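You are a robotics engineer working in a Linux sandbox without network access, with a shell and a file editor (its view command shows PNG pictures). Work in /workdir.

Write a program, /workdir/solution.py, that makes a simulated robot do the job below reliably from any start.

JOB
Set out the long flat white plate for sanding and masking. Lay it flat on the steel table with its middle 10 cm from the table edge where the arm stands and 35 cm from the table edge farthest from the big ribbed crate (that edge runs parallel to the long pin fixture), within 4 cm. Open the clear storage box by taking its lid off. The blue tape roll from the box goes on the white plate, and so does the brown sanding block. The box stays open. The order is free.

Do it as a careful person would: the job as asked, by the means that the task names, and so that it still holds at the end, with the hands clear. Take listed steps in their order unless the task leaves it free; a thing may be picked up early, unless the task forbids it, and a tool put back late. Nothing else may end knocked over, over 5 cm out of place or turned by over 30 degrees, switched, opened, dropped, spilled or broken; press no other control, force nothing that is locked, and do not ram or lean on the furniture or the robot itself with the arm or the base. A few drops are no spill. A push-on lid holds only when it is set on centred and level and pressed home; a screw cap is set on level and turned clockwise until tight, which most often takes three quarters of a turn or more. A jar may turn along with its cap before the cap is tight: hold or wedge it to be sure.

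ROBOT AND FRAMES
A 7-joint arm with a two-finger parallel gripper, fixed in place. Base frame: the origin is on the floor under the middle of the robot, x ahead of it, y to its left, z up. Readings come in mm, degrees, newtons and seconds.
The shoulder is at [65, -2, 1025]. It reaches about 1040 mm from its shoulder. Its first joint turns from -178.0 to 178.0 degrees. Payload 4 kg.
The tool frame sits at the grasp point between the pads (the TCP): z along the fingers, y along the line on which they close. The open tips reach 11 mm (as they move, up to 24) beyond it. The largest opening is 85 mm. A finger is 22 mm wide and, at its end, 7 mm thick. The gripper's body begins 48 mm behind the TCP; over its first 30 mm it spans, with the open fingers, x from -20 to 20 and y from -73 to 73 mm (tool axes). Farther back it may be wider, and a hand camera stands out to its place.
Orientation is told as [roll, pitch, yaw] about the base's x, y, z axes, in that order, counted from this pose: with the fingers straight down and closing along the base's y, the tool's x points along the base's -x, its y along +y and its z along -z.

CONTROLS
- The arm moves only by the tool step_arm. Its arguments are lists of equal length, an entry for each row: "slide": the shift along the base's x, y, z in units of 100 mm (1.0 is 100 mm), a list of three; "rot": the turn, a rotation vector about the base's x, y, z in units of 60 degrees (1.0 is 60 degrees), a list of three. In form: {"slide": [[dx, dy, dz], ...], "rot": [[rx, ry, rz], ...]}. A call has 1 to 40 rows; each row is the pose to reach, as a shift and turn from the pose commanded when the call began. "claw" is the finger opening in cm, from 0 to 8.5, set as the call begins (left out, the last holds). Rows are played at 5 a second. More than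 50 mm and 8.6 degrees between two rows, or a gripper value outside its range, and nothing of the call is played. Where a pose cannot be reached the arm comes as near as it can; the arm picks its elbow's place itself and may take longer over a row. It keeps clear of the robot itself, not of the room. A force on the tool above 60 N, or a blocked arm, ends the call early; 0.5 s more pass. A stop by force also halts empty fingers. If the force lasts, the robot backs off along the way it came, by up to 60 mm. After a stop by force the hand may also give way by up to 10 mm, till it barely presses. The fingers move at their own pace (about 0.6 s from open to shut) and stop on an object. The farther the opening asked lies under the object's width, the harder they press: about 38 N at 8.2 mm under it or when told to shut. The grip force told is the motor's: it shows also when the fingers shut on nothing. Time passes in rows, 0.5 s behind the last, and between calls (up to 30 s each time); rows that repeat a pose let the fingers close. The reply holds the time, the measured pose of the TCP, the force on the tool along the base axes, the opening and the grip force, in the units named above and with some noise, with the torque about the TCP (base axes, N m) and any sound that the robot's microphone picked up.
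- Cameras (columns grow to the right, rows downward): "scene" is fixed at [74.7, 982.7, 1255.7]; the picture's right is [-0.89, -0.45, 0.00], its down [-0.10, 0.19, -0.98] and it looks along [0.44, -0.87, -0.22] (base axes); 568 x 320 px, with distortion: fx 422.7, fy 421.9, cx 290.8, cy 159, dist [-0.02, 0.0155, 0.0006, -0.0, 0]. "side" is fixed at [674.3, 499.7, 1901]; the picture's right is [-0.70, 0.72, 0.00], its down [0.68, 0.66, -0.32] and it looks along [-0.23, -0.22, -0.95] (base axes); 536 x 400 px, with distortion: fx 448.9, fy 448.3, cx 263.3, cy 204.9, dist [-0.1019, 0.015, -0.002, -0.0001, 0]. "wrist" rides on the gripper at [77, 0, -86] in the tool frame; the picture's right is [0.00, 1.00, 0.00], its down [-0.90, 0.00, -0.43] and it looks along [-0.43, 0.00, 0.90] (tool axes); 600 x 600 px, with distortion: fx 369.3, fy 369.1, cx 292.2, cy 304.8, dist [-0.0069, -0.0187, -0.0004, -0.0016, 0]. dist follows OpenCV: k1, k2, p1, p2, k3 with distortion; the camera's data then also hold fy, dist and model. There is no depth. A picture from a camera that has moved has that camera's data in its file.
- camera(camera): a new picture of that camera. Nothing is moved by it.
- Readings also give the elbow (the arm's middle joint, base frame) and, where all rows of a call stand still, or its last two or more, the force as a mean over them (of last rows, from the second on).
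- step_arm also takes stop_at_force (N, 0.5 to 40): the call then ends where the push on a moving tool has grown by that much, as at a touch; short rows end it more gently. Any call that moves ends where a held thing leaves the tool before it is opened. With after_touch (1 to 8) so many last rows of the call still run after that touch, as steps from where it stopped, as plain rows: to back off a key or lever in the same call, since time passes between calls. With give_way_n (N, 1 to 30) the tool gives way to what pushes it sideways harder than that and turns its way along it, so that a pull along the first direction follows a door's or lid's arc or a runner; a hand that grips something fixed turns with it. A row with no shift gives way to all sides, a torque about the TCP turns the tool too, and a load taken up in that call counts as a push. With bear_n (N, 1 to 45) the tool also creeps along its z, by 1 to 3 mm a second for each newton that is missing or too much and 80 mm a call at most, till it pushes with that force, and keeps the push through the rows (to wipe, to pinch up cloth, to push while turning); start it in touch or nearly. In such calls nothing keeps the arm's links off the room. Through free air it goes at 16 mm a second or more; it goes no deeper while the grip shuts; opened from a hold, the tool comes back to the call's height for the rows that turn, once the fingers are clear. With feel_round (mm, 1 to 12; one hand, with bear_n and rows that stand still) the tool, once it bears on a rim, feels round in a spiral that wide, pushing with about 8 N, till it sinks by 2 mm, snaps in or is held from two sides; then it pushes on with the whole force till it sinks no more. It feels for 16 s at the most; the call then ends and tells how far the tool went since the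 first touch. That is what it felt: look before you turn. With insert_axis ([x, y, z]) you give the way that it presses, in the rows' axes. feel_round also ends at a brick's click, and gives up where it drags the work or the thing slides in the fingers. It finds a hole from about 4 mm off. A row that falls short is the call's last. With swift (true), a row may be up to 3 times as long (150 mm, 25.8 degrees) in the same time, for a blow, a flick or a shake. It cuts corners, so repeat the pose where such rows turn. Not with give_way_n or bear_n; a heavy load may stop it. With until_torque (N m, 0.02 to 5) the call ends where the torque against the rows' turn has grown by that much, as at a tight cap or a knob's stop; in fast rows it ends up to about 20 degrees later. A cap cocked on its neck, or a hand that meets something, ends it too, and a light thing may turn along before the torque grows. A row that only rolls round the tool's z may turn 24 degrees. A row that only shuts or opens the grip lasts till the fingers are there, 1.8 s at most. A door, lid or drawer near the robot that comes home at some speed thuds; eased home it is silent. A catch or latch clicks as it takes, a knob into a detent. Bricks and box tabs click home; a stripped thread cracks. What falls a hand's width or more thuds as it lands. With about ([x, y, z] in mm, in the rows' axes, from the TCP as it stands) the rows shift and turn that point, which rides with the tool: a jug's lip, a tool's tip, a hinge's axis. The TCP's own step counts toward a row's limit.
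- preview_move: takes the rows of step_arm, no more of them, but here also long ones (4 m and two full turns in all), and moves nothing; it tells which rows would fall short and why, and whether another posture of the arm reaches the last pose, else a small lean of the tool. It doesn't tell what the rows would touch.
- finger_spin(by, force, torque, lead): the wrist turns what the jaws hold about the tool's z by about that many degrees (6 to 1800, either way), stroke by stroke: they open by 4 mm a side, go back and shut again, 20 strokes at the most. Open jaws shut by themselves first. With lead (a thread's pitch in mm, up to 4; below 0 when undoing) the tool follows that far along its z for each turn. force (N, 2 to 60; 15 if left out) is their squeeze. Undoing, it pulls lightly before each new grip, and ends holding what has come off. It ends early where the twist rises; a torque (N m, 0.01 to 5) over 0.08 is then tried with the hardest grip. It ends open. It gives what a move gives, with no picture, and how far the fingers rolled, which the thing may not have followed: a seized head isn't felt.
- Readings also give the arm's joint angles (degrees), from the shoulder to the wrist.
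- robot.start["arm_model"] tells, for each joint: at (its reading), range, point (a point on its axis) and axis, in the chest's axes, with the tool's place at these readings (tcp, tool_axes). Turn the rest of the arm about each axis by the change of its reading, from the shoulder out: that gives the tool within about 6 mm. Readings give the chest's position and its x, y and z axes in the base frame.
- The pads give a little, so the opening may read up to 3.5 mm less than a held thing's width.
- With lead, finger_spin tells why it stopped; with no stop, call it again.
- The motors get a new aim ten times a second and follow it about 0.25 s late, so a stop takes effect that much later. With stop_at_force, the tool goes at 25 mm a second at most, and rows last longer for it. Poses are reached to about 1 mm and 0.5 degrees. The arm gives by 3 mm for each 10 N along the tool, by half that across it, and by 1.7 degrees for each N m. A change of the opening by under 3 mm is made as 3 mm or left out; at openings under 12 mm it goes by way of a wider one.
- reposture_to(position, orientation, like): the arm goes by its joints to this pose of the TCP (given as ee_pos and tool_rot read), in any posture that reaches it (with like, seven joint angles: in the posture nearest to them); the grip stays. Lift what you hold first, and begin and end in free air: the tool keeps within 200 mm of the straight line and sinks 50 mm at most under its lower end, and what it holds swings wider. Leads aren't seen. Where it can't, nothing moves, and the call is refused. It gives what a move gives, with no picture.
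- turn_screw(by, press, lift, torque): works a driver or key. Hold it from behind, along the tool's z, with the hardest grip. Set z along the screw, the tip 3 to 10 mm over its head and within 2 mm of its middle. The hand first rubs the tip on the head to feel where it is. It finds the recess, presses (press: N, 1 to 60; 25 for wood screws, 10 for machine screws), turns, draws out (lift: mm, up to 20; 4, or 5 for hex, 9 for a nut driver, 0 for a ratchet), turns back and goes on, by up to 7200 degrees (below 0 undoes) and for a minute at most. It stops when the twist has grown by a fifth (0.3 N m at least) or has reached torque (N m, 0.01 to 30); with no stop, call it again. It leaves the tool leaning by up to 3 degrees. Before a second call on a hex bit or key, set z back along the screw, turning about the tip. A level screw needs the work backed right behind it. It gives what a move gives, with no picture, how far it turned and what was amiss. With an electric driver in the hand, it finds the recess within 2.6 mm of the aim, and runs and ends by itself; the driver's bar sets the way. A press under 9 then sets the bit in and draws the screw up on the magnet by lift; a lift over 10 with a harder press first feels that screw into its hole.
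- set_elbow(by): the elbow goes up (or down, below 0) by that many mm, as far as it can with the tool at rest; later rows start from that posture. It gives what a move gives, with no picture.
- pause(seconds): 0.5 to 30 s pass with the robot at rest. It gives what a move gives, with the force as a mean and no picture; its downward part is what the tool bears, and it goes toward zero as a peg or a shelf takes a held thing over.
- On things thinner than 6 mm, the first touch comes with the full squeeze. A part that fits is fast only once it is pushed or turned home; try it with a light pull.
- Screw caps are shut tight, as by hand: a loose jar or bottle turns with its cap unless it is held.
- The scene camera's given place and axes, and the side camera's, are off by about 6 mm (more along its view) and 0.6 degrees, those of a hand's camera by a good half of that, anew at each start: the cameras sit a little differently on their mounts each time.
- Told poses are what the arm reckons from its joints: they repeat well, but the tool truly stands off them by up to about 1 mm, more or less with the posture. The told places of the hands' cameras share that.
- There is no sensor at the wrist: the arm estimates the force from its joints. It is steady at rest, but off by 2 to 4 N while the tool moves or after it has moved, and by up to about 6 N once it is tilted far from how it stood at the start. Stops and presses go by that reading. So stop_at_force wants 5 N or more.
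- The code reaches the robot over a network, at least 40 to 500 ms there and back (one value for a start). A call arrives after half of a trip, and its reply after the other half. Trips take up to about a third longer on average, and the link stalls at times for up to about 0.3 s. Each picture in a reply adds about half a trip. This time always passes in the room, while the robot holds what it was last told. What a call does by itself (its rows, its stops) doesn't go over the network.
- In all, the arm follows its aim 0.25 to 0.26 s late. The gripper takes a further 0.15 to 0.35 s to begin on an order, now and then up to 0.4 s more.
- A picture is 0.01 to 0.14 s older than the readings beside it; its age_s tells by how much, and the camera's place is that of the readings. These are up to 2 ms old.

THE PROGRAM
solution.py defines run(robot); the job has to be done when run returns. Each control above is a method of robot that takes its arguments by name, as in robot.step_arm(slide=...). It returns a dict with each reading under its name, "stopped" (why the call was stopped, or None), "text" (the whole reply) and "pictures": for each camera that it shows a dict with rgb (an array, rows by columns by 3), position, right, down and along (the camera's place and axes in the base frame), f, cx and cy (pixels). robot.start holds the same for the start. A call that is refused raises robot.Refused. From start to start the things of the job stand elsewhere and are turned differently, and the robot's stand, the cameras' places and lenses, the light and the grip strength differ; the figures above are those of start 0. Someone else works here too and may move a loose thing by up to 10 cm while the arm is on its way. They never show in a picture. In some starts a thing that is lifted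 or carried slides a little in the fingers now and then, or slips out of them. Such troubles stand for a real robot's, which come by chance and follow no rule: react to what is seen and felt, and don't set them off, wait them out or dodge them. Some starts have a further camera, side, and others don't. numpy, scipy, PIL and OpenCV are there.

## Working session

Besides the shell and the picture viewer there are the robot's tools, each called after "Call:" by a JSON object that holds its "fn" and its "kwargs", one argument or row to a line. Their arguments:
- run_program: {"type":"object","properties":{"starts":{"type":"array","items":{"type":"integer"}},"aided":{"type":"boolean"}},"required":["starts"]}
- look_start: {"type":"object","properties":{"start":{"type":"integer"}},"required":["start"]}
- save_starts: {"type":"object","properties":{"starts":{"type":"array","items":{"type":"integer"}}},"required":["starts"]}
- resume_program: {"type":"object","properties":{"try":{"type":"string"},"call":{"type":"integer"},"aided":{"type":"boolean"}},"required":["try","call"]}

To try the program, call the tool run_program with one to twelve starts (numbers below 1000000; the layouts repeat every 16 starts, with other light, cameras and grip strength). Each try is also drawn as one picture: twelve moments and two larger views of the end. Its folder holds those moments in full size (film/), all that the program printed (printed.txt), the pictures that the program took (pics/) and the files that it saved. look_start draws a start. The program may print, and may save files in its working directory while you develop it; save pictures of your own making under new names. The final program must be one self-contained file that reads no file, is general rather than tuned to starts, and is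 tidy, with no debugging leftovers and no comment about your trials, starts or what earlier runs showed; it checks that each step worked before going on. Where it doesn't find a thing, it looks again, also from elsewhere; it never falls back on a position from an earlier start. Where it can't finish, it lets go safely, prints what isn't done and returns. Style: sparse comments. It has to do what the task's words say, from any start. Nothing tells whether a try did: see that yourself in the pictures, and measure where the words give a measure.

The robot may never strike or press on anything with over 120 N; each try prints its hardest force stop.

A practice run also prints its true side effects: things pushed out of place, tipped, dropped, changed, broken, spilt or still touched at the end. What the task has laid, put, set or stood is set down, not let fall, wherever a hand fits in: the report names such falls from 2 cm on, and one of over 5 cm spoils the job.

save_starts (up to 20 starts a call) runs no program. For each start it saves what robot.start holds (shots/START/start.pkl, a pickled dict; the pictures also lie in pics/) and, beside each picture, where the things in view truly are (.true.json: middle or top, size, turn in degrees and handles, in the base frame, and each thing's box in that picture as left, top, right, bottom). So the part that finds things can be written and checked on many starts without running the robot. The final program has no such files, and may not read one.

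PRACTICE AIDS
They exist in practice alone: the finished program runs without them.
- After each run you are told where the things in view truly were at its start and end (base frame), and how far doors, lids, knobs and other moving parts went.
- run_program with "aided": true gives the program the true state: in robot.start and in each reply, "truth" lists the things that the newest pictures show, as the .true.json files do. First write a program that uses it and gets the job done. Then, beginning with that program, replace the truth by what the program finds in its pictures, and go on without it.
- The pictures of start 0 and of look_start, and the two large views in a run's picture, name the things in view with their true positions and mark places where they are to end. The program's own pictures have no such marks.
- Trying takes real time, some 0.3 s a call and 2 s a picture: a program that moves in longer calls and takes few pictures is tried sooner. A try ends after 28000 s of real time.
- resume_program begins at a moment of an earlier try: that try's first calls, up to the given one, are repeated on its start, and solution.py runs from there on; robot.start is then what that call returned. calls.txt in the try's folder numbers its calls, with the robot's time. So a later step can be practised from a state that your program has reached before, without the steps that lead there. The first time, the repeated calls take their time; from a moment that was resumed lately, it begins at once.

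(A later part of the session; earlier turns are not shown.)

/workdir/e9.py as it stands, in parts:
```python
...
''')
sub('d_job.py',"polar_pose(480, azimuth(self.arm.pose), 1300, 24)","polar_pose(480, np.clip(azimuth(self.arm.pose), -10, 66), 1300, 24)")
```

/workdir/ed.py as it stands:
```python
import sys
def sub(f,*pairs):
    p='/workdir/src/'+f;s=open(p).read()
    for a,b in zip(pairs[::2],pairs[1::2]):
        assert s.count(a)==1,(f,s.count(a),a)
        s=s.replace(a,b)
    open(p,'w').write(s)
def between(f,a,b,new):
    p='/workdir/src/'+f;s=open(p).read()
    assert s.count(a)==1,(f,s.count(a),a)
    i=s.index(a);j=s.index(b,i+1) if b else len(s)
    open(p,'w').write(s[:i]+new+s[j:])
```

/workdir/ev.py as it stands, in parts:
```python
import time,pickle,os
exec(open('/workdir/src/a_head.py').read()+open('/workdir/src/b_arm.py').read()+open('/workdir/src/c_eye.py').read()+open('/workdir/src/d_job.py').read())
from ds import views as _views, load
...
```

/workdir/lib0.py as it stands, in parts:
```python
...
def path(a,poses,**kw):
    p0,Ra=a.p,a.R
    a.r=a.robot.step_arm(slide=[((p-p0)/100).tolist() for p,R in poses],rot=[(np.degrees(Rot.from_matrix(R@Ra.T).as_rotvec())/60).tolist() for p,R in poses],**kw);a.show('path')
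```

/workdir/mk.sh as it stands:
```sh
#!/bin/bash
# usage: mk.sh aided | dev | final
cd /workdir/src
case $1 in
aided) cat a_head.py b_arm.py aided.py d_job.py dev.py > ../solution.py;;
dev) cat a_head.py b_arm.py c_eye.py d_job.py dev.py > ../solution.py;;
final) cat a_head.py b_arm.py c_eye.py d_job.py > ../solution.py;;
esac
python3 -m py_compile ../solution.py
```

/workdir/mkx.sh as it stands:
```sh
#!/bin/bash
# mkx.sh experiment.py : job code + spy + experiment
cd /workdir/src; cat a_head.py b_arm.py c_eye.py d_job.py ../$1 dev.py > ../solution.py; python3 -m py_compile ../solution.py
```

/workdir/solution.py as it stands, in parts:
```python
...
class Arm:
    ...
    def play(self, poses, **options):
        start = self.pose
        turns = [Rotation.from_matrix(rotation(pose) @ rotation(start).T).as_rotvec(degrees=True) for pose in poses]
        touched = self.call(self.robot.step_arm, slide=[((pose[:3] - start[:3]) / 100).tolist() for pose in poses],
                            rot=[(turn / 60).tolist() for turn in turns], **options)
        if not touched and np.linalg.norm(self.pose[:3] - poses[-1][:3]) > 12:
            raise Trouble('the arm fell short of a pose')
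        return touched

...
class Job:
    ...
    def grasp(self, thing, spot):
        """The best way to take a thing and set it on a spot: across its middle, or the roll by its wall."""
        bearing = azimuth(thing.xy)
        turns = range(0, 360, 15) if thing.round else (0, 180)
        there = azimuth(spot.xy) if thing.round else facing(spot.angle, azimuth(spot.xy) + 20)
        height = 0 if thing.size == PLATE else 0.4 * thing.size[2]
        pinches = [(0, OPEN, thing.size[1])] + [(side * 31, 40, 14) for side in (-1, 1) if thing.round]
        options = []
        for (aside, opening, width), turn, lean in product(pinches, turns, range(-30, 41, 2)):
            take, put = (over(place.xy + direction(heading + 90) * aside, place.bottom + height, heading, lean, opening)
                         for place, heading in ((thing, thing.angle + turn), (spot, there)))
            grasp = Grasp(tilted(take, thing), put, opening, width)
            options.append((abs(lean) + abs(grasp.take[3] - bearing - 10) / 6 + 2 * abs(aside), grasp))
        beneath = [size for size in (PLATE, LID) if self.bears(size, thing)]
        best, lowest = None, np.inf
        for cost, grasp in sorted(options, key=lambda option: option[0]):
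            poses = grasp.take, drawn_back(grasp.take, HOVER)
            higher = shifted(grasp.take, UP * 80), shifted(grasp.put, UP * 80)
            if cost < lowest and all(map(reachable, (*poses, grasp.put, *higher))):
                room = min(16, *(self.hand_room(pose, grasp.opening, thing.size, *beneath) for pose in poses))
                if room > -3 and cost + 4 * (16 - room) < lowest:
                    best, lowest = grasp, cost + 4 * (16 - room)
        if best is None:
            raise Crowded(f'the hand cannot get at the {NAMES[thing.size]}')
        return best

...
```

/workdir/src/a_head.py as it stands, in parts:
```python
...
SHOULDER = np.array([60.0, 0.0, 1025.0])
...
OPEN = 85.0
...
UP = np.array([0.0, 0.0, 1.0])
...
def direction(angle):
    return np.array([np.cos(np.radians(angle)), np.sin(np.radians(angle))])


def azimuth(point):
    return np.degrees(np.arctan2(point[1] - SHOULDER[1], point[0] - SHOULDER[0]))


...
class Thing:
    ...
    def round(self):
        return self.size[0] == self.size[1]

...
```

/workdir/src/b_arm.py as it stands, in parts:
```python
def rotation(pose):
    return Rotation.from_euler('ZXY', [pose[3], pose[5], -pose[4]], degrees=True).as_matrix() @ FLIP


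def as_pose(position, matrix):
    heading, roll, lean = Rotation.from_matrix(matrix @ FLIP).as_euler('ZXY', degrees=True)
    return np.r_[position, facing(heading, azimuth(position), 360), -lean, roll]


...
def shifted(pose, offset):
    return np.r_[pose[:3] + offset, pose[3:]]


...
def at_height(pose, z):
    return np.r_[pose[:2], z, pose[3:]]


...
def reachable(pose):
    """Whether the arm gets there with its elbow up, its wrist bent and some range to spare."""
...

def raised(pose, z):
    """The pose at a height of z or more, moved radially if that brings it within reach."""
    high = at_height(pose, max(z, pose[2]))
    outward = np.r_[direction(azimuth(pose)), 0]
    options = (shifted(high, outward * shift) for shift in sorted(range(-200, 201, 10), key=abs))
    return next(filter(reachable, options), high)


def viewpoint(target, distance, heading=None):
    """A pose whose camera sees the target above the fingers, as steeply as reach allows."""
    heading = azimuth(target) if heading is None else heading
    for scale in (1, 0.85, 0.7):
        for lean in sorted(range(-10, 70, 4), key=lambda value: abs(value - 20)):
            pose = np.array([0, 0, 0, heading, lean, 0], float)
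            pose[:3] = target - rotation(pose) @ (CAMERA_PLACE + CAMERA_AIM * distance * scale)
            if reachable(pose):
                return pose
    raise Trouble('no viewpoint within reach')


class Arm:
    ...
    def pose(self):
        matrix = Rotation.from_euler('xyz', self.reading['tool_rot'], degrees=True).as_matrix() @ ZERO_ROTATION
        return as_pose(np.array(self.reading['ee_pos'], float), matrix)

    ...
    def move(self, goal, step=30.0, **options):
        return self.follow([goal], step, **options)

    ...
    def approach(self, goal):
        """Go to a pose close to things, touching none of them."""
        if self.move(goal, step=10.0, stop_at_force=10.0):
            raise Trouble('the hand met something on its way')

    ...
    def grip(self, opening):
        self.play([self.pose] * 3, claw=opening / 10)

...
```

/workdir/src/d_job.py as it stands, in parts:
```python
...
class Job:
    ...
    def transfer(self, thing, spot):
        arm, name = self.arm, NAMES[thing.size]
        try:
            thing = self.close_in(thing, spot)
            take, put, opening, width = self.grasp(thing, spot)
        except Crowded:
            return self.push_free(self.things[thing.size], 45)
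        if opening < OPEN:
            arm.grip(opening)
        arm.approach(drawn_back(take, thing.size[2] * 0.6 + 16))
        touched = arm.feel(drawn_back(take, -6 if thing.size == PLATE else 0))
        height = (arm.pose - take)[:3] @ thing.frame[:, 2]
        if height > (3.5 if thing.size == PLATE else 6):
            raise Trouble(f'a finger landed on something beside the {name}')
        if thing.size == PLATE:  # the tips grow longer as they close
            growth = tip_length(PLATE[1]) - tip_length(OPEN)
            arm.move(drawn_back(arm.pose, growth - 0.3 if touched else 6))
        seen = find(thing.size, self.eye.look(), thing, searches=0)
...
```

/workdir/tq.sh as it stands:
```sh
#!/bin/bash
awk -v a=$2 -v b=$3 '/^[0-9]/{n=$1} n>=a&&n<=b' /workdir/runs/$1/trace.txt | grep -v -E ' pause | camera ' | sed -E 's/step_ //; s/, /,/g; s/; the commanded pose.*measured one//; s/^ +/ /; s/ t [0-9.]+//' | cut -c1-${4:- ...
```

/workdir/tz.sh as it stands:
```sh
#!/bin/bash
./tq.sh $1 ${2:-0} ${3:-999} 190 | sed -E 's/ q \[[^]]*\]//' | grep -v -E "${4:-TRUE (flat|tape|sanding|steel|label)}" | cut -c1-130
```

View /workdir/runs/039_start4964/film.png

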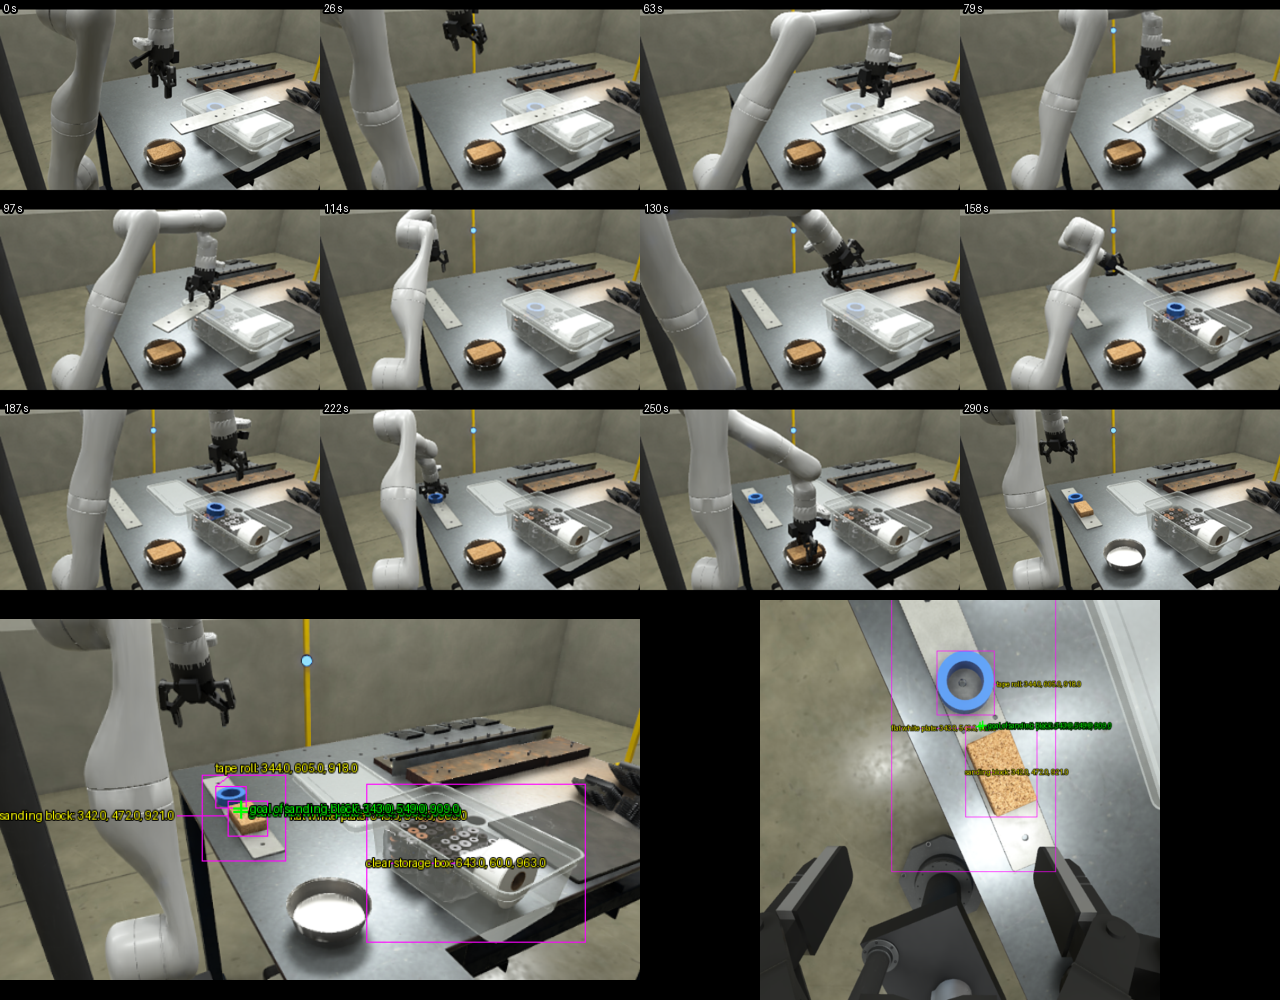

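View /workdir/runs/039_start3843/film.png

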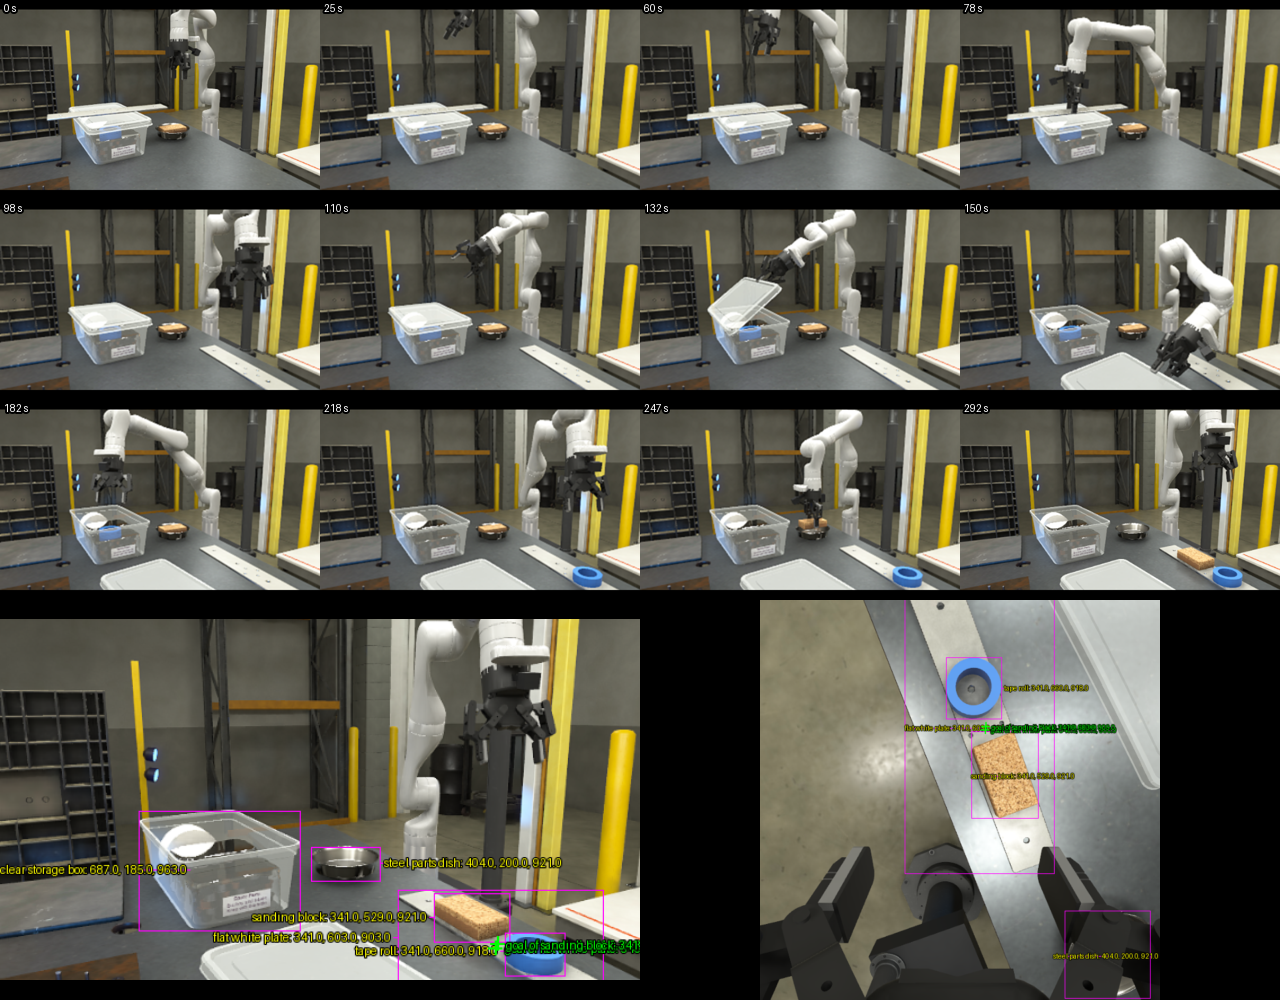

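Call:
{"fn": "run_program", "kwargs": {
  "starts": [150013,261134,372255,483376,594497,605618,716739,827860,938981,49102,150223,261345]
}}

```text
start 150013: the program ran to its end; ended at 251 s after 122 calls; force stops 0; side effects: none; picture: runs/040_start150013/film.png
truly, at the start (base frame, mm): flat white plate middle [620.0, 189.0, 1038.0], turned 180.0 degrees; bare table strip top [370.0, 295.0, 900.0], turned 180.0 degrees; clear storage box middle [642.0, 194.0, 963.0], turned -174.0 degrees; tape roll middle [651.0, 302.0, 990.0], turned 180.0 degrees; sanding block middle [360.0, 209.0, 933.0], turned 180.0 degrees; steel parts dish middle [360.0, 209.0, 921.0], turned 180.0 degrees
truly, at the end (base frame, mm): flat white plate middle [339.0, 551.0, 903.0], turned -90.0 degrees; bare table strip top [370.0, 295.0, 900.0], turned 180.0 degrees; clear storage box middle [643.0, 194.0, 963.0], turned -174.0 degrees; tape roll middle [338.0, 609.0, 918.0], turned -175.0 degrees; sanding block middle [338.0, 478.0, 921.0], turned -90.0 degrees; steel parts dish middle [360.0, 209.0, 921.0], turned 180.0 degrees; sealed pack of bushes middle [631.0, 301.0, 941.0], turned -174.0 degrees; storage box lid middle [601.0, 628.0, 908.0], turned -170.0 degrees; sealed pack of bushes middle [643.0, 194.0, 947.0], turned -174.0 degrees
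Done.

start 261134: the program ran to its end; ended at 259 s after 122 calls; force stops 0; side effects: none; picture: runs/040_start261134/film.png
truly, at the start (base frame, mm): flat white plate middle [620.0, 47.0, 1038.0], turned 180.0 degrees; bare table strip top [370.0, 245.0, 900.0], turned 180.0 degrees; clear storage box middle [642.0, 52.0, 963.0], turned -174.0 degrees; tape roll middle [651.0, 160.0, 990.0], turned 180.0 degrees; sanding block middle [360.0, 67.0, 933.0], turned 180.0 degrees; steel parts dish middle [360.0, 67.0, 921.0], turned 180.0 degrees; storage box lid middle [642.0, 52.0, 1026.0], turned -174.0 degrees; label roll middle [676.0, -29.0, 960.0], turned -174.0 degrees; sealed pack of bushes middle [642.0, 52.0, 947.0], turned -174.0 degrees
truly, at the end (base frame, mm): flat white plate middle [341.0, 495.0, 903.0], turned -90.0 degrees; bare table strip top [370.0, 245.0, 900.0], turned 180.0 degrees; clear storage box middle [643.0, 52.0, 963.0], turned -174.0 degrees; tape roll middle [342.0, 553.0, 918.0], turned -173.0 degrees; sanding block middle [341.0, 418.0, 921.0], turned -91.0 degrees; steel parts dish middle [360.0, 67.0, 921.0], turned 180.0 degrees; storage box lid middle [658.0, 494.0, 908.0], turned 180.0 degrees; sealed pack of bushes middle [631.0, 159.0, 941.0], turned -174.0 degrees
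Done.

start 372255: the program ran to its end; ended at 262 s after 122 calls; force stops 0; side effects: none; picture: runs/040_start372255/film.png
truly, at the start (base frame, mm): flat white plate middle [620.0, 194.0, 1038.0], turned 180.0 degrees; bare table strip top [370.0, 245.0, 900.0], turned 180.0 degrees; clear storage box middle [642.0, 199.0, 963.0], turned -174.0 degrees; tape roll middle [651.0, 307.0, 990.0], turned 180.0 degrees; sanding block middle [360.0, 214.0, 933.0], turned 180.0 degrees; steel parts dish middle [360.0, 214.0, 921.0], turned 180.0 degrees; storage box lid middle [642.0, 199.0, 1026.0], turned -174.0 degrees; sealed pack of bushes middle [642.0, 199.0, 947.0], turned -174.0 degrees; sealed pack of bushes middle [631.0, 306.0, 941.0], turned -174.0 degrees; label roll middle [676.0, 118.0, 960.0], turned -174.0 degrees
truly, at the end (base frame, mm): flat white plate middle [340.0, 499.0, 903.0], turned -115.0 degrees; bare table strip top [370.0, 245.0, 900.0], turned 180.0 degrees; clear storage box middle [643.0, 199.0, 963.0], turned -174.0 degrees; tape roll middle [365.0, 553.0, 918.0], turned -175.0 degrees; sanding block middle [308.0, 431.0, 921.0], turned -114.0 degrees; steel parts dish middle [360.0, 214.0, 921.0], turned -180.0 degrees; sealed pack of bushes middle [631.0, 306.0, 941.0], turned -174.0 degrees; sealed pack of bushes middle [643.0, 199.0, 947.0], turned -174.0 degrees
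Done.

start 483376: the program ran to its end; ended at 286 s after 122 calls; force stops 0; side effects: none; picture: runs/040_start483376/film.png
truly, at the start (base frame, mm): flat white plate middle [620.0, 206.0, 1038.0], turned 180.0 degrees; bare table strip top [370.0, 245.0, 900.0], turned 180.0 degrees; clear storage box middle [642.0, 211.0, 963.0], turned -174.0 degrees; tape roll middle [651.0, 319.0, 990.0], turned 180.0 degrees; sanding block middle [360.0, 226.0, 933.0], turned 180.0 degrees; steel parts dish middle [360.0, 226.0, 921.0], turned 180.0 degrees; storage box lid middle [642.0, 211.0, 1026.0], turned -174.0 degrees; sealed pack of bushes middle [642.0, 211.0, 947.0], turned -174.0 degrees; sealed pack of bushes middle [631.0, 318.0, 941.0], turned -174.0 degrees; label roll middle [676.0, 130.0, 960.0], turned -174.0 degrees
truly, at the end (base frame, mm): flat white plate middle [335.0, 497.0, 903.0], turned -55.0 degrees; bare table strip top [370.0, 245.0, 900.0], turned 180.0 degrees; clear storage box middle [643.0, 211.0, 963.0], turned -174.0 degrees; tape roll middle [303.0, 544.0, 918.0], turned -171.0 degrees; sanding block middle [378.0, 435.0, 921.0], turned -55.0 degrees; steel parts dish middle [360.0, 226.0, 921.0], turned 180.0 degrees; sealed pack of bushes middle [631.0, 318.0, 941.0], turned -174.0 degrees; sealed pack of bushes middle [643.0, 211.0, 947.0], turned -174.0 degrees; storage box lid middle [591.0, 629.0, 908.0], turned -170.0 degrees; label roll middle [676.0, 130.0, 961.0], turned -174.0 degrees
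Done.

start 594497: the program ran to its end; ended at 261 s after 122 calls; force stops 0; side effects: none; picture: runs/040_start594497/film.png
truly, at the start (base frame, mm): flat white plate middle [620.0, 232.0, 1038.0], turned 180.0 degrees; bare table strip top [370.0, 295.0, 900.0], turned 180.0 degrees; clear storage box middle [642.0, 237.0, 963.0], turned -174.0 degrees; tape roll middle [651.0, 345.0, 990.0], turned 180.0 degrees; sanding block middle [360.0, 252.0, 933.0], turned 180.0 degrees; steel parts dish middle [360.0, 252.0, 921.0], turned 180.0 degrees
truly, at the end (base frame, mm): flat white plate middle [344.0, 550.0, 903.0], turned -59.0 degrees; bare table strip top [370.0, 295.0, 900.0], turned 180.0 degrees; clear storage box middle [642.0, 237.0, 963.0], turned -174.0 degrees; tape roll middle [315.0, 599.0, 918.0], turned -170.0 degrees; sanding block middle [382.0, 484.0, 921.0], turned -60.0 degrees; steel parts dish middle [360.0, 251.0, 921.0], turned -180.0 degrees; sealed pack of bushes middle [631.0, 344.0, 941.0], turned -174.0 degrees; storage box lid middle [570.0, 652.0, 908.0], turned -170.0 degrees; sealed pack of bushes middle [643.0, 237.0, 947.0], turned -174.0 degrees
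Done.

start 605618: the program ran to its end; ended at 378 s after 168 calls; force stops 0; side effects: none; picture: runs/040_start605618/film.png
truly, at the start (base frame, mm): flat white plate middle [620.0, 282.0, 1038.0], turned 180.0 degrees; bare table strip top [370.0, 295.0, 900.0], turned 180.0 degrees; clear storage box middle [642.0, 287.0, 963.0], turned -174.0 degrees; tape roll middle [651.0, 395.0, 990.0], turned 180.0 degrees; sanding block middle [360.0, 302.0, 933.0], turned 180.0 degrees; steel parts dish middle [360.0, 302.0, 921.0], turned 180.0 degrees
truly, at the end (base frame, mm): flat white plate middle [341.0, 557.0, 903.0], turned -55.0 degrees; bare table strip top [370.0, 295.0, 900.0], turned 180.0 degrees; clear storage box middle [643.0, 287.0, 963.0], turned -174.0 degrees; tape roll middle [310.0, 604.0, 918.0], turned -170.0 degrees; sanding block middle [384.0, 499.0, 921.0], turned -55.0 degrees; steel parts dish middle [360.0, 302.0, 921.0], turned -180.0 degrees; sealed pack of bushes middle [631.0, 394.0, 941.0], turned -174.0 degrees; sealed pack of bushes middle [643.0, 287.0, 947.0], turned -174.0 degrees; storage box lid middle [551.0, 704.0, 908.0], turned -160.0 degrees; label roll middle [676.0, 206.0, 961.0], turned -174.0 degrees
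Interrupted: stopped in row 1: the held thing left the tool; the commanded pose is now the measured one
Interrupted: stopped in row 18: the held thing left the tool; the commanded pose is now the measured one
Done.

start 716739: the program ran to its end; ended at 292 s after 122 calls; force stops 0; side effects: none; picture: runs/040_start716739/film.png
truly, at the start (base frame, mm): flat white plate middle [664.0, 180.0, 1038.0], turned 180.0 degrees; bare table strip top [370.0, 345.0, 900.0], turned 180.0 degrees; clear storage box middle [686.0, 185.0, 963.0], turned -174.0 degrees; tape roll middle [695.0, 293.0, 990.0], turned 180.0 degrees; sanding block middle [404.0, 200.0, 933.0], turned 180.0 degrees; steel parts dish middle [404.0, 200.0, 921.0], turned 180.0 degrees; storage box lid middle [686.0, 185.0, 1026.0], turned -174.0 degrees; label roll middle [720.0, 104.0, 960.0], turned -174.0 degrees; sealed pack of bushes middle [686.0, 185.0, 947.0], turned -174.0 degrees
truly, at the end (base frame, mm): flat white plate middle [346.0, 601.0, 903.0], turned -90.0 degrees; bare table strip top [370.0, 345.0, 900.0], turned 180.0 degrees; clear storage box middle [688.0, 185.0, 963.0], turned -174.0 degrees; tape roll middle [348.0, 659.0, 918.0], turned -175.0 degrees; sanding block middle [348.0, 525.0, 921.0], turned -90.0 degrees; steel parts dish middle [404.0, 200.0, 921.0], turned -180.0 degrees; storage box lid middle [600.0, 613.0, 908.0], turned -170.0 degrees; sealed pack of bushes middle [676.0, 292.0, 941.0], turned -174.0 degrees
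Done.

start 827860: the program ran to its end; ended at 434 s after 216 calls; force stops 0; side effects: none; picture: runs/040_start827860/film.png
truly, at the start (base frame, mm): flat white plate middle [620.0, 55.0, 1038.0], turned -180.0 degrees; bare table strip top [370.0, 295.0, 900.0], turned 180.0 degrees; clear storage box middle [642.0, 60.0, 963.0], turned -174.0 degrees; tape roll middle [651.0, 169.0, 990.0], turned -180.0 degrees; sanding block middle [360.0, 75.0, 933.0], turned -180.0 degrees; steel parts dish middle [360.0, 75.0, 921.0], turned -180.0 degrees; storage box lid middle [642.0, 60.0, 1026.0], turned -174.0 degrees; sealed pack of bushes middle [630.0, 167.0, 941.0], turned -174.0 degrees; sealed pack of bushes middle [642.0, 60.0, 947.0], turned -174.0 degrees; label roll middle [676.0, -21.0, 960.0], turned -174.0 degrees
truly, at the end (base frame, mm): flat white plate middle [342.0, 547.0, 903.0], turned -90.0 degrees; bare table strip top [370.0, 295.0, 900.0], turned 180.0 degrees; clear storage box middle [643.0, 60.0, 963.0], turned -174.0 degrees; tape roll middle [342.0, 604.0, 918.0], turned 179.0 degrees; sanding block middle [343.0, 472.0, 921.0], turned -90.0 degrees; storage box lid middle [611.0, 498.0, 908.0], turned 180.0 degrees; steel parts dish middle [360.0, 75.0, 921.0], turned 180.0 degrees; sealed pack of bushes middle [631.0, 167.0, 941.0], turned -174.0 degrees
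Interrupted: stopped in row 16: the held thing left the tool; the commanded pose is now the measured one
Interrupted: stopped in row 6: the held thing left the tool; the commanded pose is now the measured one
Interrupted: stopped in row 6: the held thing left the tool; the commanded pose is now the measured one
Interrupted: stopped in row 6: the held thing left the tool; the commanded pose is now the measured one
Interrupted: stopped in row 18: the held thing left the tool; the commanded pose is now the measured one
Done.

start 938981: the program ran to its end; ended at 362 s after 159 calls; force stops 0; side effects: none; picture: runs/040_start938981/film.png
truly, at the start (base frame, mm): flat white plate middle [638.0, 130.0, 1038.0], turned 180.0 degrees; bare table strip top [420.0, 295.0, 900.0], turned 180.0 degrees; clear storage box middle [660.0, 135.0, 963.0], turned -174.0 degrees; tape roll middle [669.0, 243.0, 990.0], turned 180.0 degrees; sanding block middle [378.0, 150.0, 933.0], turned 180.0 degrees; steel parts dish middle [378.0, 150.0, 921.0], turned 180.0 degrees
truly, at the end (base frame, mm): flat white plate middle [390.0, 548.0, 903.0], turned -90.0 degrees; bare table strip top [420.0, 295.0, 900.0], turned 180.0 degrees; clear storage box middle [661.0, 135.0, 963.0], turned -174.0 degrees; tape roll middle [390.0, 604.0, 918.0], turned -169.0 degrees; sanding block middle [390.0, 473.0, 921.0], turned -90.0 degrees; steel parts dish middle [378.0, 150.0, 921.0], turned 180.0 degrees; storage box lid middle [613.0, 582.0, 908.0], turned -164.0 degrees; sealed pack of bushes middle [649.0, 242.0, 941.0], turned -174.0 degrees
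Interrupted: stopped in row 12: the held thing left the tool; the commanded pose is now the measured one
Interrupted: the arm fell short of a pose
Interrupted: the tape roll is not between the fingers
Done.

start 49102: the program ran to its end; ended at 259 s after 122 calls; force stops 0; side effects: none; picture: runs/040_start49102/film.png
truly, at the start (base frame, mm): flat white plate middle [620.0, 47.0, 1038.0], turned 180.0 degrees; bare table strip top [370.0, 245.0, 900.0], turned 180.0 degrees; clear storage box middle [642.0, 52.0, 963.0], turned -174.0 degrees; tape roll middle [651.0, 160.0, 990.0], turned 180.0 degrees; sanding block middle [360.0, 67.0, 933.0], turned 180.0 degrees; steel parts dish middle [360.0, 67.0, 921.0], turned 180.0 degrees; sealed pack of bushes middle [631.0, 159.0, 941.0], turned -174.0 degrees; storage box lid middle [642.0, 52.0, 1026.0], turned -174.0 degrees; sealed pack of bushes middle [642.0, 52.0, 947.0], turned -174.0 degrees
truly, at the end (base frame, mm): flat white plate middle [342.0, 498.0, 903.0], turned -90.0 degrees; bare table strip top [370.0, 245.0, 900.0], turned 180.0 degrees; clear storage box middle [643.0, 52.0, 963.0], turned -174.0 degrees; tape roll middle [343.0, 555.0, 918.0], turned -172.0 degrees; sanding block middle [343.0, 423.0, 921.0], turned -90.0 degrees; steel parts dish middle [360.0, 67.0, 921.0], turned 180.0 degrees; storage box lid middle [658.0, 496.0, 908.0], turned 180.0 degrees; sealed pack of bushes middle [631.0, 159.0, 941.0], turned -174.0 degrees
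Done.

start 150223: the program ran to its end; ended at 284 s after 143 calls; force stops 0; side effects: none; picture: runs/040_start150223/film.png
truly, at the start (base frame, mm): flat white plate middle [620.0, 194.0, 1038.0], turned 180.0 degrees; bare table strip top [370.0, 245.0, 900.0], turned 180.0 degrees; clear storage box middle [642.0, 199.0, 963.0], turned -174.0 degrees; tape roll middle [651.0, 307.0, 990.0], turned 180.0 degrees; sanding block middle [360.0, 214.0, 933.0], turned 180.0 degrees; steel parts dish middle [360.0, 214.0, 921.0], turned 180.0 degrees; storage box lid middle [642.0, 199.0, 1026.0], turned -174.0 degrees; label roll middle [676.0, 118.0, 960.0], turned -174.0 degrees; sealed pack of bushes middle [642.0, 199.0, 947.0], turned -174.0 degrees
truly, at the end (base frame, mm): flat white plate middle [344.0, 497.0, 903.0], turned -115.0 degrees; clear storage box middle [642.0, 199.0, 963.0], turned -174.0 degrees; tape roll middle [370.0, 549.0, 918.0], turned -177.0 degrees; sanding block middle [314.0, 427.0, 921.0], turned -115.0 degrees; steel parts dish middle [360.0, 214.0, 921.0], turned 180.0 degrees; sealed pack of bushes middle [631.0, 306.0, 941.0], turned -174.0 degrees; sealed pack of bushes middle [643.0, 199.0, 947.0], turned -174.0 degrees
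Interrupted: stopped in row 18: the held thing left the tool; the commanded pose is now the measured one
Done.

start 261345: the program ran to its end; ended at 295 s after 143 calls; force stops 0; side effects: none; picture: runs/040_start261345/film.png
truly, at the start (base frame, mm): flat white plate middle [620.0, 232.0, 1038.0], turned -180.0 degrees; bare table strip top [370.0, 295.0, 900.0], turned 180.0 degrees; clear storage box middle [642.0, 237.0, 963.0], turned -174.0 degrees; tape roll middle [651.0, 346.0, 990.0], turned -180.0 degrees; sanding block middle [360.0, 252.0, 933.0], turned -180.0 degrees; steel parts dish middle [360.0, 252.0, 921.0], turned -180.0 degrees; storage box lid middle [642.0, 237.0, 1026.0], turned -174.0 degrees; label roll middle [676.0, 156.0, 960.0], turned -174.0 degrees
truly, at the end (base frame, mm): flat white plate middle [342.0, 552.0, 903.0], turned -60.0 degrees; bare table strip top [370.0, 295.0, 900.0], turned 180.0 degrees; clear storage box middle [642.0, 237.0, 963.0], turned -174.0 degrees; tape roll middle [313.0, 601.0, 918.0], turned -169.0 degrees; sanding block middle [380.0, 487.0, 921.0], turned -60.0 degrees; steel parts dish middle [360.0, 252.0, 921.0], turned -180.0 degrees; sealed pack of bushes middle [631.0, 344.0, 941.0], turned -174.0 degrees; storage box lid middle [567.0, 652.0, 908.0], turned -170.0 degrees; sealed pack of bushes middle [642.0, 237.0, 947.0], turned -174.0 degrees
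Interrupted: stopped in row 26: the held thing left the tool; the commanded pose is now the measured one
Done.
```

View /workdir/runs/040_start938981/film.png

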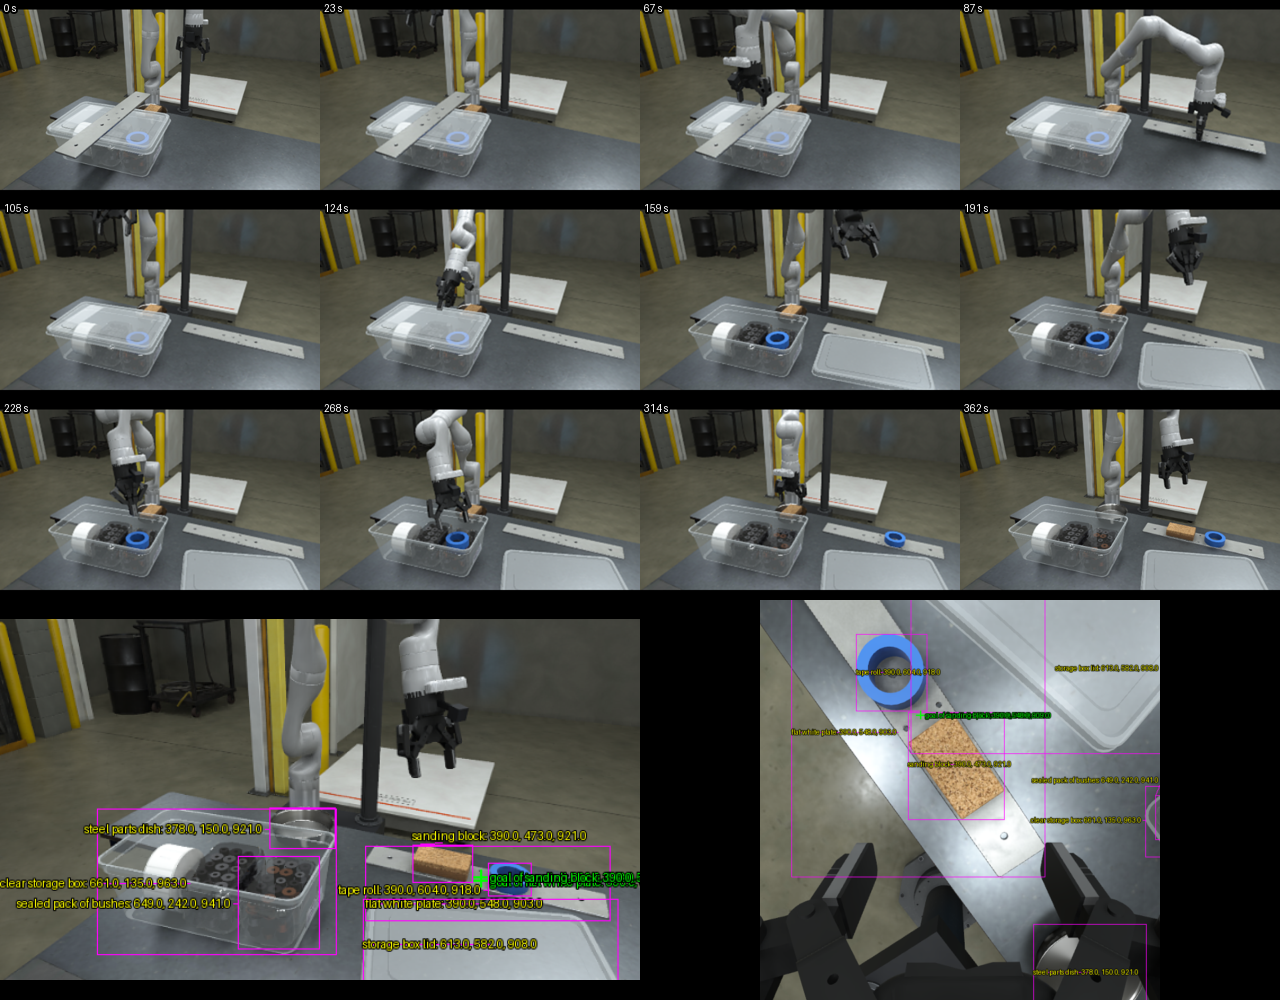

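```bash
cd /workdir && cp solution.py final_v1.py && ./mk.sh dev
```

```text
(no output)
```

Call:
{"fn": "run_program", "kwargs": {
  "starts": [938981],
  "aided": true
}}

```text
start 938981: the program ran to its end; ended at 310 s after 141 calls; force stops 0; side effects: none; picture: runs/041_start938981/film.png
truly, at the start (base frame, mm): flat white plate middle [638.0, 130.0, 1038.0], turned 180.0 degrees; bare table strip top [420.0, 295.0, 900.0], turned 180.0 degrees; clear storage box middle [660.0, 135.0, 963.0], turned -174.0 degrees; tape roll middle [669.0, 243.0, 990.0], turned 180.0 degrees; sanding block middle [378.0, 150.0, 933.0], turned 180.0 degrees; steel parts dish middle [378.0, 150.0, 921.0], turned 180.0 degrees
truly, at the end (base frame, mm): flat white plate middle [391.0, 547.0, 903.0], turned -90.0 degrees; bare table strip top [420.0, 295.0, 900.0], turned 180.0 degrees; clear storage box middle [661.0, 135.0, 963.0], turned -174.0 degrees; tape roll middle [392.0, 604.0, 918.0], turned -179.0 degrees; sanding block middle [391.0, 472.0, 921.0], turned -90.0 degrees; steel parts dish middle [378.0, 150.0, 921.0], turned 180.0 degrees; sealed pack of bushes middle [649.0, 242.0, 941.0], turned -174.0 degrees; storage box lid middle [683.0, 580.0, 908.0], turned -170.0 degrees
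Interrupted: stopped in row 5: the held thing left the tool; the commanded pose is now the measured one
Done.
```

```bash
cd /workdir && cp final_v1.py solution.py; sed -n 54,112p runs/040_start938981/calls.txt | sed -E 's/ s / /; s/step_arm/st/' | tr '\n' ';'; echo; ls runs/040_start938981/pics | tr '\n' ' ' | cut -c1-900; cat pv.py
```

```text
54 140.2 st;55 142.5 st;56 143.5 st;57 145.7 st;58 150.1 reposture_to;59 153.3 st;60 154.6 pause;61 154.9 camera;62 158.5 st;63 160.8 st;64 164.8 st;65 172.3 st;66 175.5 st;67 176.7 st;68 179.4 st;69 181.5 st;70 183.4 reposture_to;71 185.8 st;72 187.2 pause;73 187.5 camera;74 189.1 st;75 191.3 st;76 193.8 st;77 201.5 st;78 204.7 st;79 206.0 st;80 207.7 st;81 209.0 st;82 210.0 st;83 211.6 st;84 214.2 st;85 215.6 pause;86 215.9 camera;87 219.8 st;88 221.1 pause;89 221.5 camera;90 228.2 st;91 231.0 st;92 232.4 pause;93 232.7 camera;94 237.1 st;95 239.9 st;96 241.2 pause;97 241.5 camera;98 243.6 st;99 245.1 st;100 247.5 st;101 249.8 st;102 252.0 st;103 255.0 reposture_to;104 257.4 st;105 258.7 pause;106 259.0 camera;107 265.5 st;108 268.5 st;109 269.8 pause;110 270.1 camera;111 274.7 st;112 277.1 st;
000_scene.json 000_scene.png 000_side.json 000_side.png 000_wrist.json 000_wrist.png 007_wrist.json 007_wrist.png 011_wrist.json 011_wrist.png 015_wrist.json 015_wrist.png 019_wrist.json 019_wrist.png 023_wrist.json 023_wrist.png 028_wrist.json 028_wrist.png 034_wrist.json 034_wrist.png 049_wrist.json 049_wrist.png 053_wrist.json 053_wrist.png 057_wrist.json 057_wrist.png 079_wrist.json 079_wrist.png 094_wrist.json 094_wrist.png 110_wrist.json 110_wrist.png 113_wrist.json 113_wrist.png 118_wrist.json 118_wrist.png 123_wrist.json 123_wrist.png 133_wrist.json 133_wrist.png 138_wrist.json 138_wrist.png 142_wrist.json 142_wrist.png 155_wrist.json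 155_wrist.png 158_wrist.json 158_wrist.png 163_wrist.json 163_wrist.png 167_wrist.json 167_wrist.png 179_wrist.json 179_wrist.png 182_wrist.json 182_wrist.png 186_wrist.json 186_wrist.png 189_wrist.json 189_wrist.png 192_wrist.json 192_wrist.png 
# pv.py run idx... : montage of wrist pictures by call number
import sys,json,glob,cv2,numpy as np
d='/workdir/runs/'+sys.argv[1];L=json.load(open(d+'/log.json'));F=sorted(glob.glob(d+'/pics/*_wrist.png'),key=lambda f:int(f.split('/')[-1].split('_')[0]))[-len(L):]
ims=[]
for a in sys.argv[2:]:
    i=min(range(len(L)),key=lambda k:abs(L[k]['n']-int(a)));im=cv2.resize(cv2.imread(F[i]),(420,420),interpolation=cv2.INTER_AREA);cv2.putText(im,str(L[i]['n']),(5,20),0,.6,(0,0,255),2);ims.append(im)
while len(ims)%3 and len(ims)>3: ims.append(ims[0]*0)
cv2.imwrite('/workdir/v/pv.png',np.vstack([np.hstack(ims[i:i+3]) for i in range(0,len(ims),3)]))
```

```bash
cd /workdir && cat > exp.py <<'E'
def run(robot):
    job = Job(robot); arm = job.arm
    print(arm.pose.round(), arm.reading['joint angles'], arm.reading['elbow'], arm.opening, reachable(arm.pose))
    goal = raised(arm.pose, arm.clear_z + 110); print(goal.round(), reachable(goal))
    try: arm.move(goal, 40)
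    except Trouble as t: print(t)
    print(arm.reading['text'][:900])
    print(arm.pose.round())
E
./mkx.sh exp.py
```

```text
(no output)
```

Call:
{"fn": "resume_program", "kwargs": {
  "try": "040_start938981",
  "call": 79
}}

```text
start 938981: the program ran to its end; ended at 208 s after 1 calls; force stops 0; side effects: none; picture: runs/042_start938981/film.png
truly, at the start (base frame, mm): flat white plate middle [638.0, 130.0, 1038.0], turned 180.0 degrees; bare table strip top [420.0, 295.0, 900.0], turned 180.0 degrees; clear storage box middle [660.0, 135.0, 963.0], turned -174.0 degrees; tape roll middle [669.0, 243.0, 990.0], turned 180.0 degrees; sanding block middle [378.0, 150.0, 933.0], turned 180.0 degrees; steel parts dish middle [378.0, 150.0, 921.0], turned 180.0 degrees
truly, at the end (base frame, mm): flat white plate middle [390.0, 548.0, 903.0], turned -90.0 degrees; bare table strip top [420.0, 295.0, 900.0], turned 180.0 degrees; clear storage box middle [661.0, 135.0, 963.0], turned -174.0 degrees; tape roll middle [670.0, 243.0, 990.0], turned -180.0 degrees; sanding block middle [378.0, 150.0, 933.0], turned 180.0 degrees; storage box lid middle [613.0, 582.0, 908.0], turned -164.0 degrees; sealed pack of bushes middle [649.0, 242.0, 941.0], turned -174.0 degrees; steel parts dish middle [378.0, 150.0, 921.0], turned 180.0 degrees; sealed pack of bushes middle [661.0, 135.0, 947.0], turned -174.0 degrees
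[497. 519. 970.  51.   0.  -0.] [51.0, 61.0, 7.5, 19.6, -6.4, 99.6, 2.7] [295.9, 283.1, 1227.9] 0.0 False
[ 497.  519. 1210.   51.    0.   -0.] False
the arm fell short of a pose
time: 207.7
ee_pos: [496.3, 517.8, 1005.9]
tool_rot: [0.2, 0.3, -128.7]
force: [-0.3, 0.9, -1.0]
ft_torque: [-0.02, -0.16, 0.07]
grip_width: 0.0
grasp_force: 18.1
joint angles: [50.0, 65.6, 9.2, 2.1, -8.8, 111.9, 1.7]
elbow: [311.0, 290.9, 1197.0]
out of reach, approached as far as the arm can: row 3 (row 3: joint 4 at its end (1 is at the shoulder); short by 33.0 mm and 0.0 degrees)
joints allow a turn about the tool's z of: [180.0, -170.0]
chest position: [0.2, 0.0, 1024.8]
chest axes: [[1.0, 0.0, 0.0], [0.0, 1.0, 0.0], [0.0, 0.0, 1.0]]
[ 496.  518. 1006.   51.    0.   -0.]
```

```bash
cd /workdir && cat src/a_head.py src/b_arm.py > /tmp/m.py && python3 - <<'E'
import sys;sys.path.insert(0,'/tmp')
from m import *
import collections
bad=collections.Counter();n=0;ex=[]
for r,z,lean,turn,roll in product(range(250,900,50),(940,1000,1075),range(-30,41,10),(0,45,90,-90,135),(0,)):
    p=np.r_[SHOULDER[:2]+r*direction(40),z,40+turn,lean,roll]
    if not (reachable(p) and reachable(shifted(p,UP*40))): continue
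    n+=1
    a=raised(p,1100);b=raised(a,1210);c=raised(p,1210)
    bad['one']+=not reachable(c);bad['first']+=not reachable(a);bad['two']+=not reachable(b)
    if not reachable(b): ex.append((r,z,lean,turn,reachable(a)))
print(n,bad);print(collections.Counter((e[2],e[3],bool(e[4])) for e in ex))
for z in (1100,1150,1210):
  print(z,[(lean,[ (min(v),max(v)) if v else None for v in [[r for r in range(150,900,10) if reachable(np.r_[SHOULDER[:2]+r*direction(40),z,40,lean,0])]]][0]) for lean in (-20,-10,0,10,20,30)])
E
```

```text
955 Counter({'one': 132, 'two': 130, 'first': 0})
Counter({(-10, 0, True): 21, (-20, 45, True): 19, (20, 135, True): 19, (-20, 0, True): 16, (-30, 45, True): 14, (30, 135, True): 14, (-30, 0, True): 10, (40, 135, True): 9, (-10, 45, True): 4, (10, 135, True): 4})
1100 [(-20, (150, 420)), (-10, (150, 520)), (0, (150, 610)), (10, (190, 660)), (20, (240, 720)), (30, (290, 790))]
1150 [(-20, (150, 290)), (-10, (150, 450)), (0, (150, 560)), (10, (190, 630)), (20, (240, 690)), (30, (290, 760))]
1210 [(-20, None), (-10, None), (0, (150, 460)), (10, (190, 580)), (20, (240, 640)), (30, (290, 710))]
```

```bash
cd /workdir && cat > e10.py <<'E'
from ed import *
between('b_arm.py' if 'def raised' in open('/workdir/src/b_arm.py').read() else 'a_head.py','def raised(','def viewpoint(','''def raised(pose, z):
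    """The pose at a height of z or more, moved radially, and at need tipped outward, to bring it within reach."""
    high = at_height(pose, max(z, pose[2]))
    outward = np.r_[direction(azimuth(pose)), 0]
    tips = (Rotation.from_rotvec(np.cross(outward, UP) * angle, degrees=True).as_matrix() for angle in range(0, 41, 10))
    options = (as_pose(high[:3] + outward * shift, tip @ rotation(pose))
               for tip in tips for shift in sorted(range(-200, 201, 10), key=abs))
    return next(filter(reachable, options), high)


''')
sub('d_job.py','''        if opening < OPEN:
            arm.grip(opening)
        arm.approach(''','''        if abs(arm.opening - opening) > 3:
            arm.grip(opening)
        arm.approach(''')
E
python3 e10.py; awk 'length>120' src/[abcd]_*.py; cat src/a_head.py src/b_arm.py > /tmp/m.py && cat src_old4/a_head.py src_old4/b_arm.py > /tmp/m0.py && python3 - <<'E'
import sys;sys.path.insert(0,'/tmp')
from m import *
import m0,collections
bad=collections.Counter();n=0
for r,z,lean,turn,roll in product(range(250,900,70),(940,1000,1075),range(-30,41,10),(0,45,90,-90,135),(0,-54,54)):
    p=np.r_[SHOULDER[:2]+r*direction(40),z,40+turn,lean,roll]
    if not (reachable(p) and reachable(shifted(p,UP*40))): continue
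    n+=1
    for h in (1100,1210):
        c=raised(p,h);o=m0.raised(p,h)
        bad['unreach',h]+=not reachable(c)
        if reachable(o): bad['changed',h]+=np.abs(o-c).max()>1e-6
        else: bad['bigturn',h]+=np.abs(c-p)[3:].max()>50
print(n,bad)
E
```

```text
1741 Counter({('unreach', 1210): 59, ('bigturn', 1210): np.int64(14), ('unreach', 1100): 0, ('changed', 1100): np.int64(0), ('bigturn', 1100): np.int64(0), ('changed', 1210): np.int64(0)})
```

```bash
cd /workdir && ./mk.sh dev
```

```text
(no output)
```

Call:
{"fn": "resume_program", "kwargs": {
  "try": "040_start938981",
  "call": 79,
  "aided": true
}}

```text
start 938981: the program ran to its end; ended at 410 s after 97 calls; force stops 0; side effects: none; picture: runs/043_start938981/film.png
truly, at the start (base frame, mm): flat white plate middle [638.0, 130.0, 1038.0], turned 180.0 degrees; bare table strip top [420.0, 295.0, 900.0], turned 180.0 degrees; clear storage box middle [660.0, 135.0, 963.0], turned -174.0 degrees; tape roll middle [669.0, 243.0, 990.0], turned 180.0 degrees; sanding block middle [378.0, 150.0, 933.0], turned 180.0 degrees; steel parts dish middle [378.0, 150.0, 921.0], turned 180.0 degrees
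truly, at the end (base frame, mm): flat white plate middle [390.0, 549.0, 903.0], turned -90.0 degrees; bare table strip top [420.0, 295.0, 900.0], turned 180.0 degrees; clear storage box middle [661.0, 135.0, 963.0], turned -174.0 degrees; tape roll middle [389.0, 606.0, 918.0], turned 177.0 degrees; sanding block middle [390.0, 473.0, 921.0], turned -89.0 degrees; steel parts dish middle [378.0, 150.0, 921.0], turned 180.0 degrees; storage box lid middle [613.0, 582.0, 908.0], turned -164.0 degrees; sealed pack of bushes middle [649.0, 242.0, 941.0], turned -174.0 degrees
dev: box from truth
Done.
```

```bash
cd /workdir && ./tz.sh 043_start938981 0 5 'TRUE'
```

```text
1 stand_off:1164 9 [432.9,441.7,1210.5] [0,10,-129] F [-0.4,-0.3,-1.7] w 0.0  
2 stand_off:1165 3 [432.9,441.9,1210.2] [0,10,-129] F [-0.4,-0.2,-1.7] w 85.2  
3 stand_off:1166 repos 0 [369.6,366.8,1300.3] [0,24,-130] F [-0.7,-0.9,-0.5] w 85.2  
4 survey:781 7 [287.2,511.8,1329.8] [0,32,-114] F [-0.5,0.3,-1.4] w 85.2  
```

```bash
cd /workdir && ./mk.sh dev && sed -i 's/pinches = \[(0, OPEN, thing.size\[1\])\] + /pinches = [(0, OPEN, thing.size[1])] * (not thing.round) + /' solution.py && grep -c 'not thing.round) +' solution.py
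```

```text
1
```

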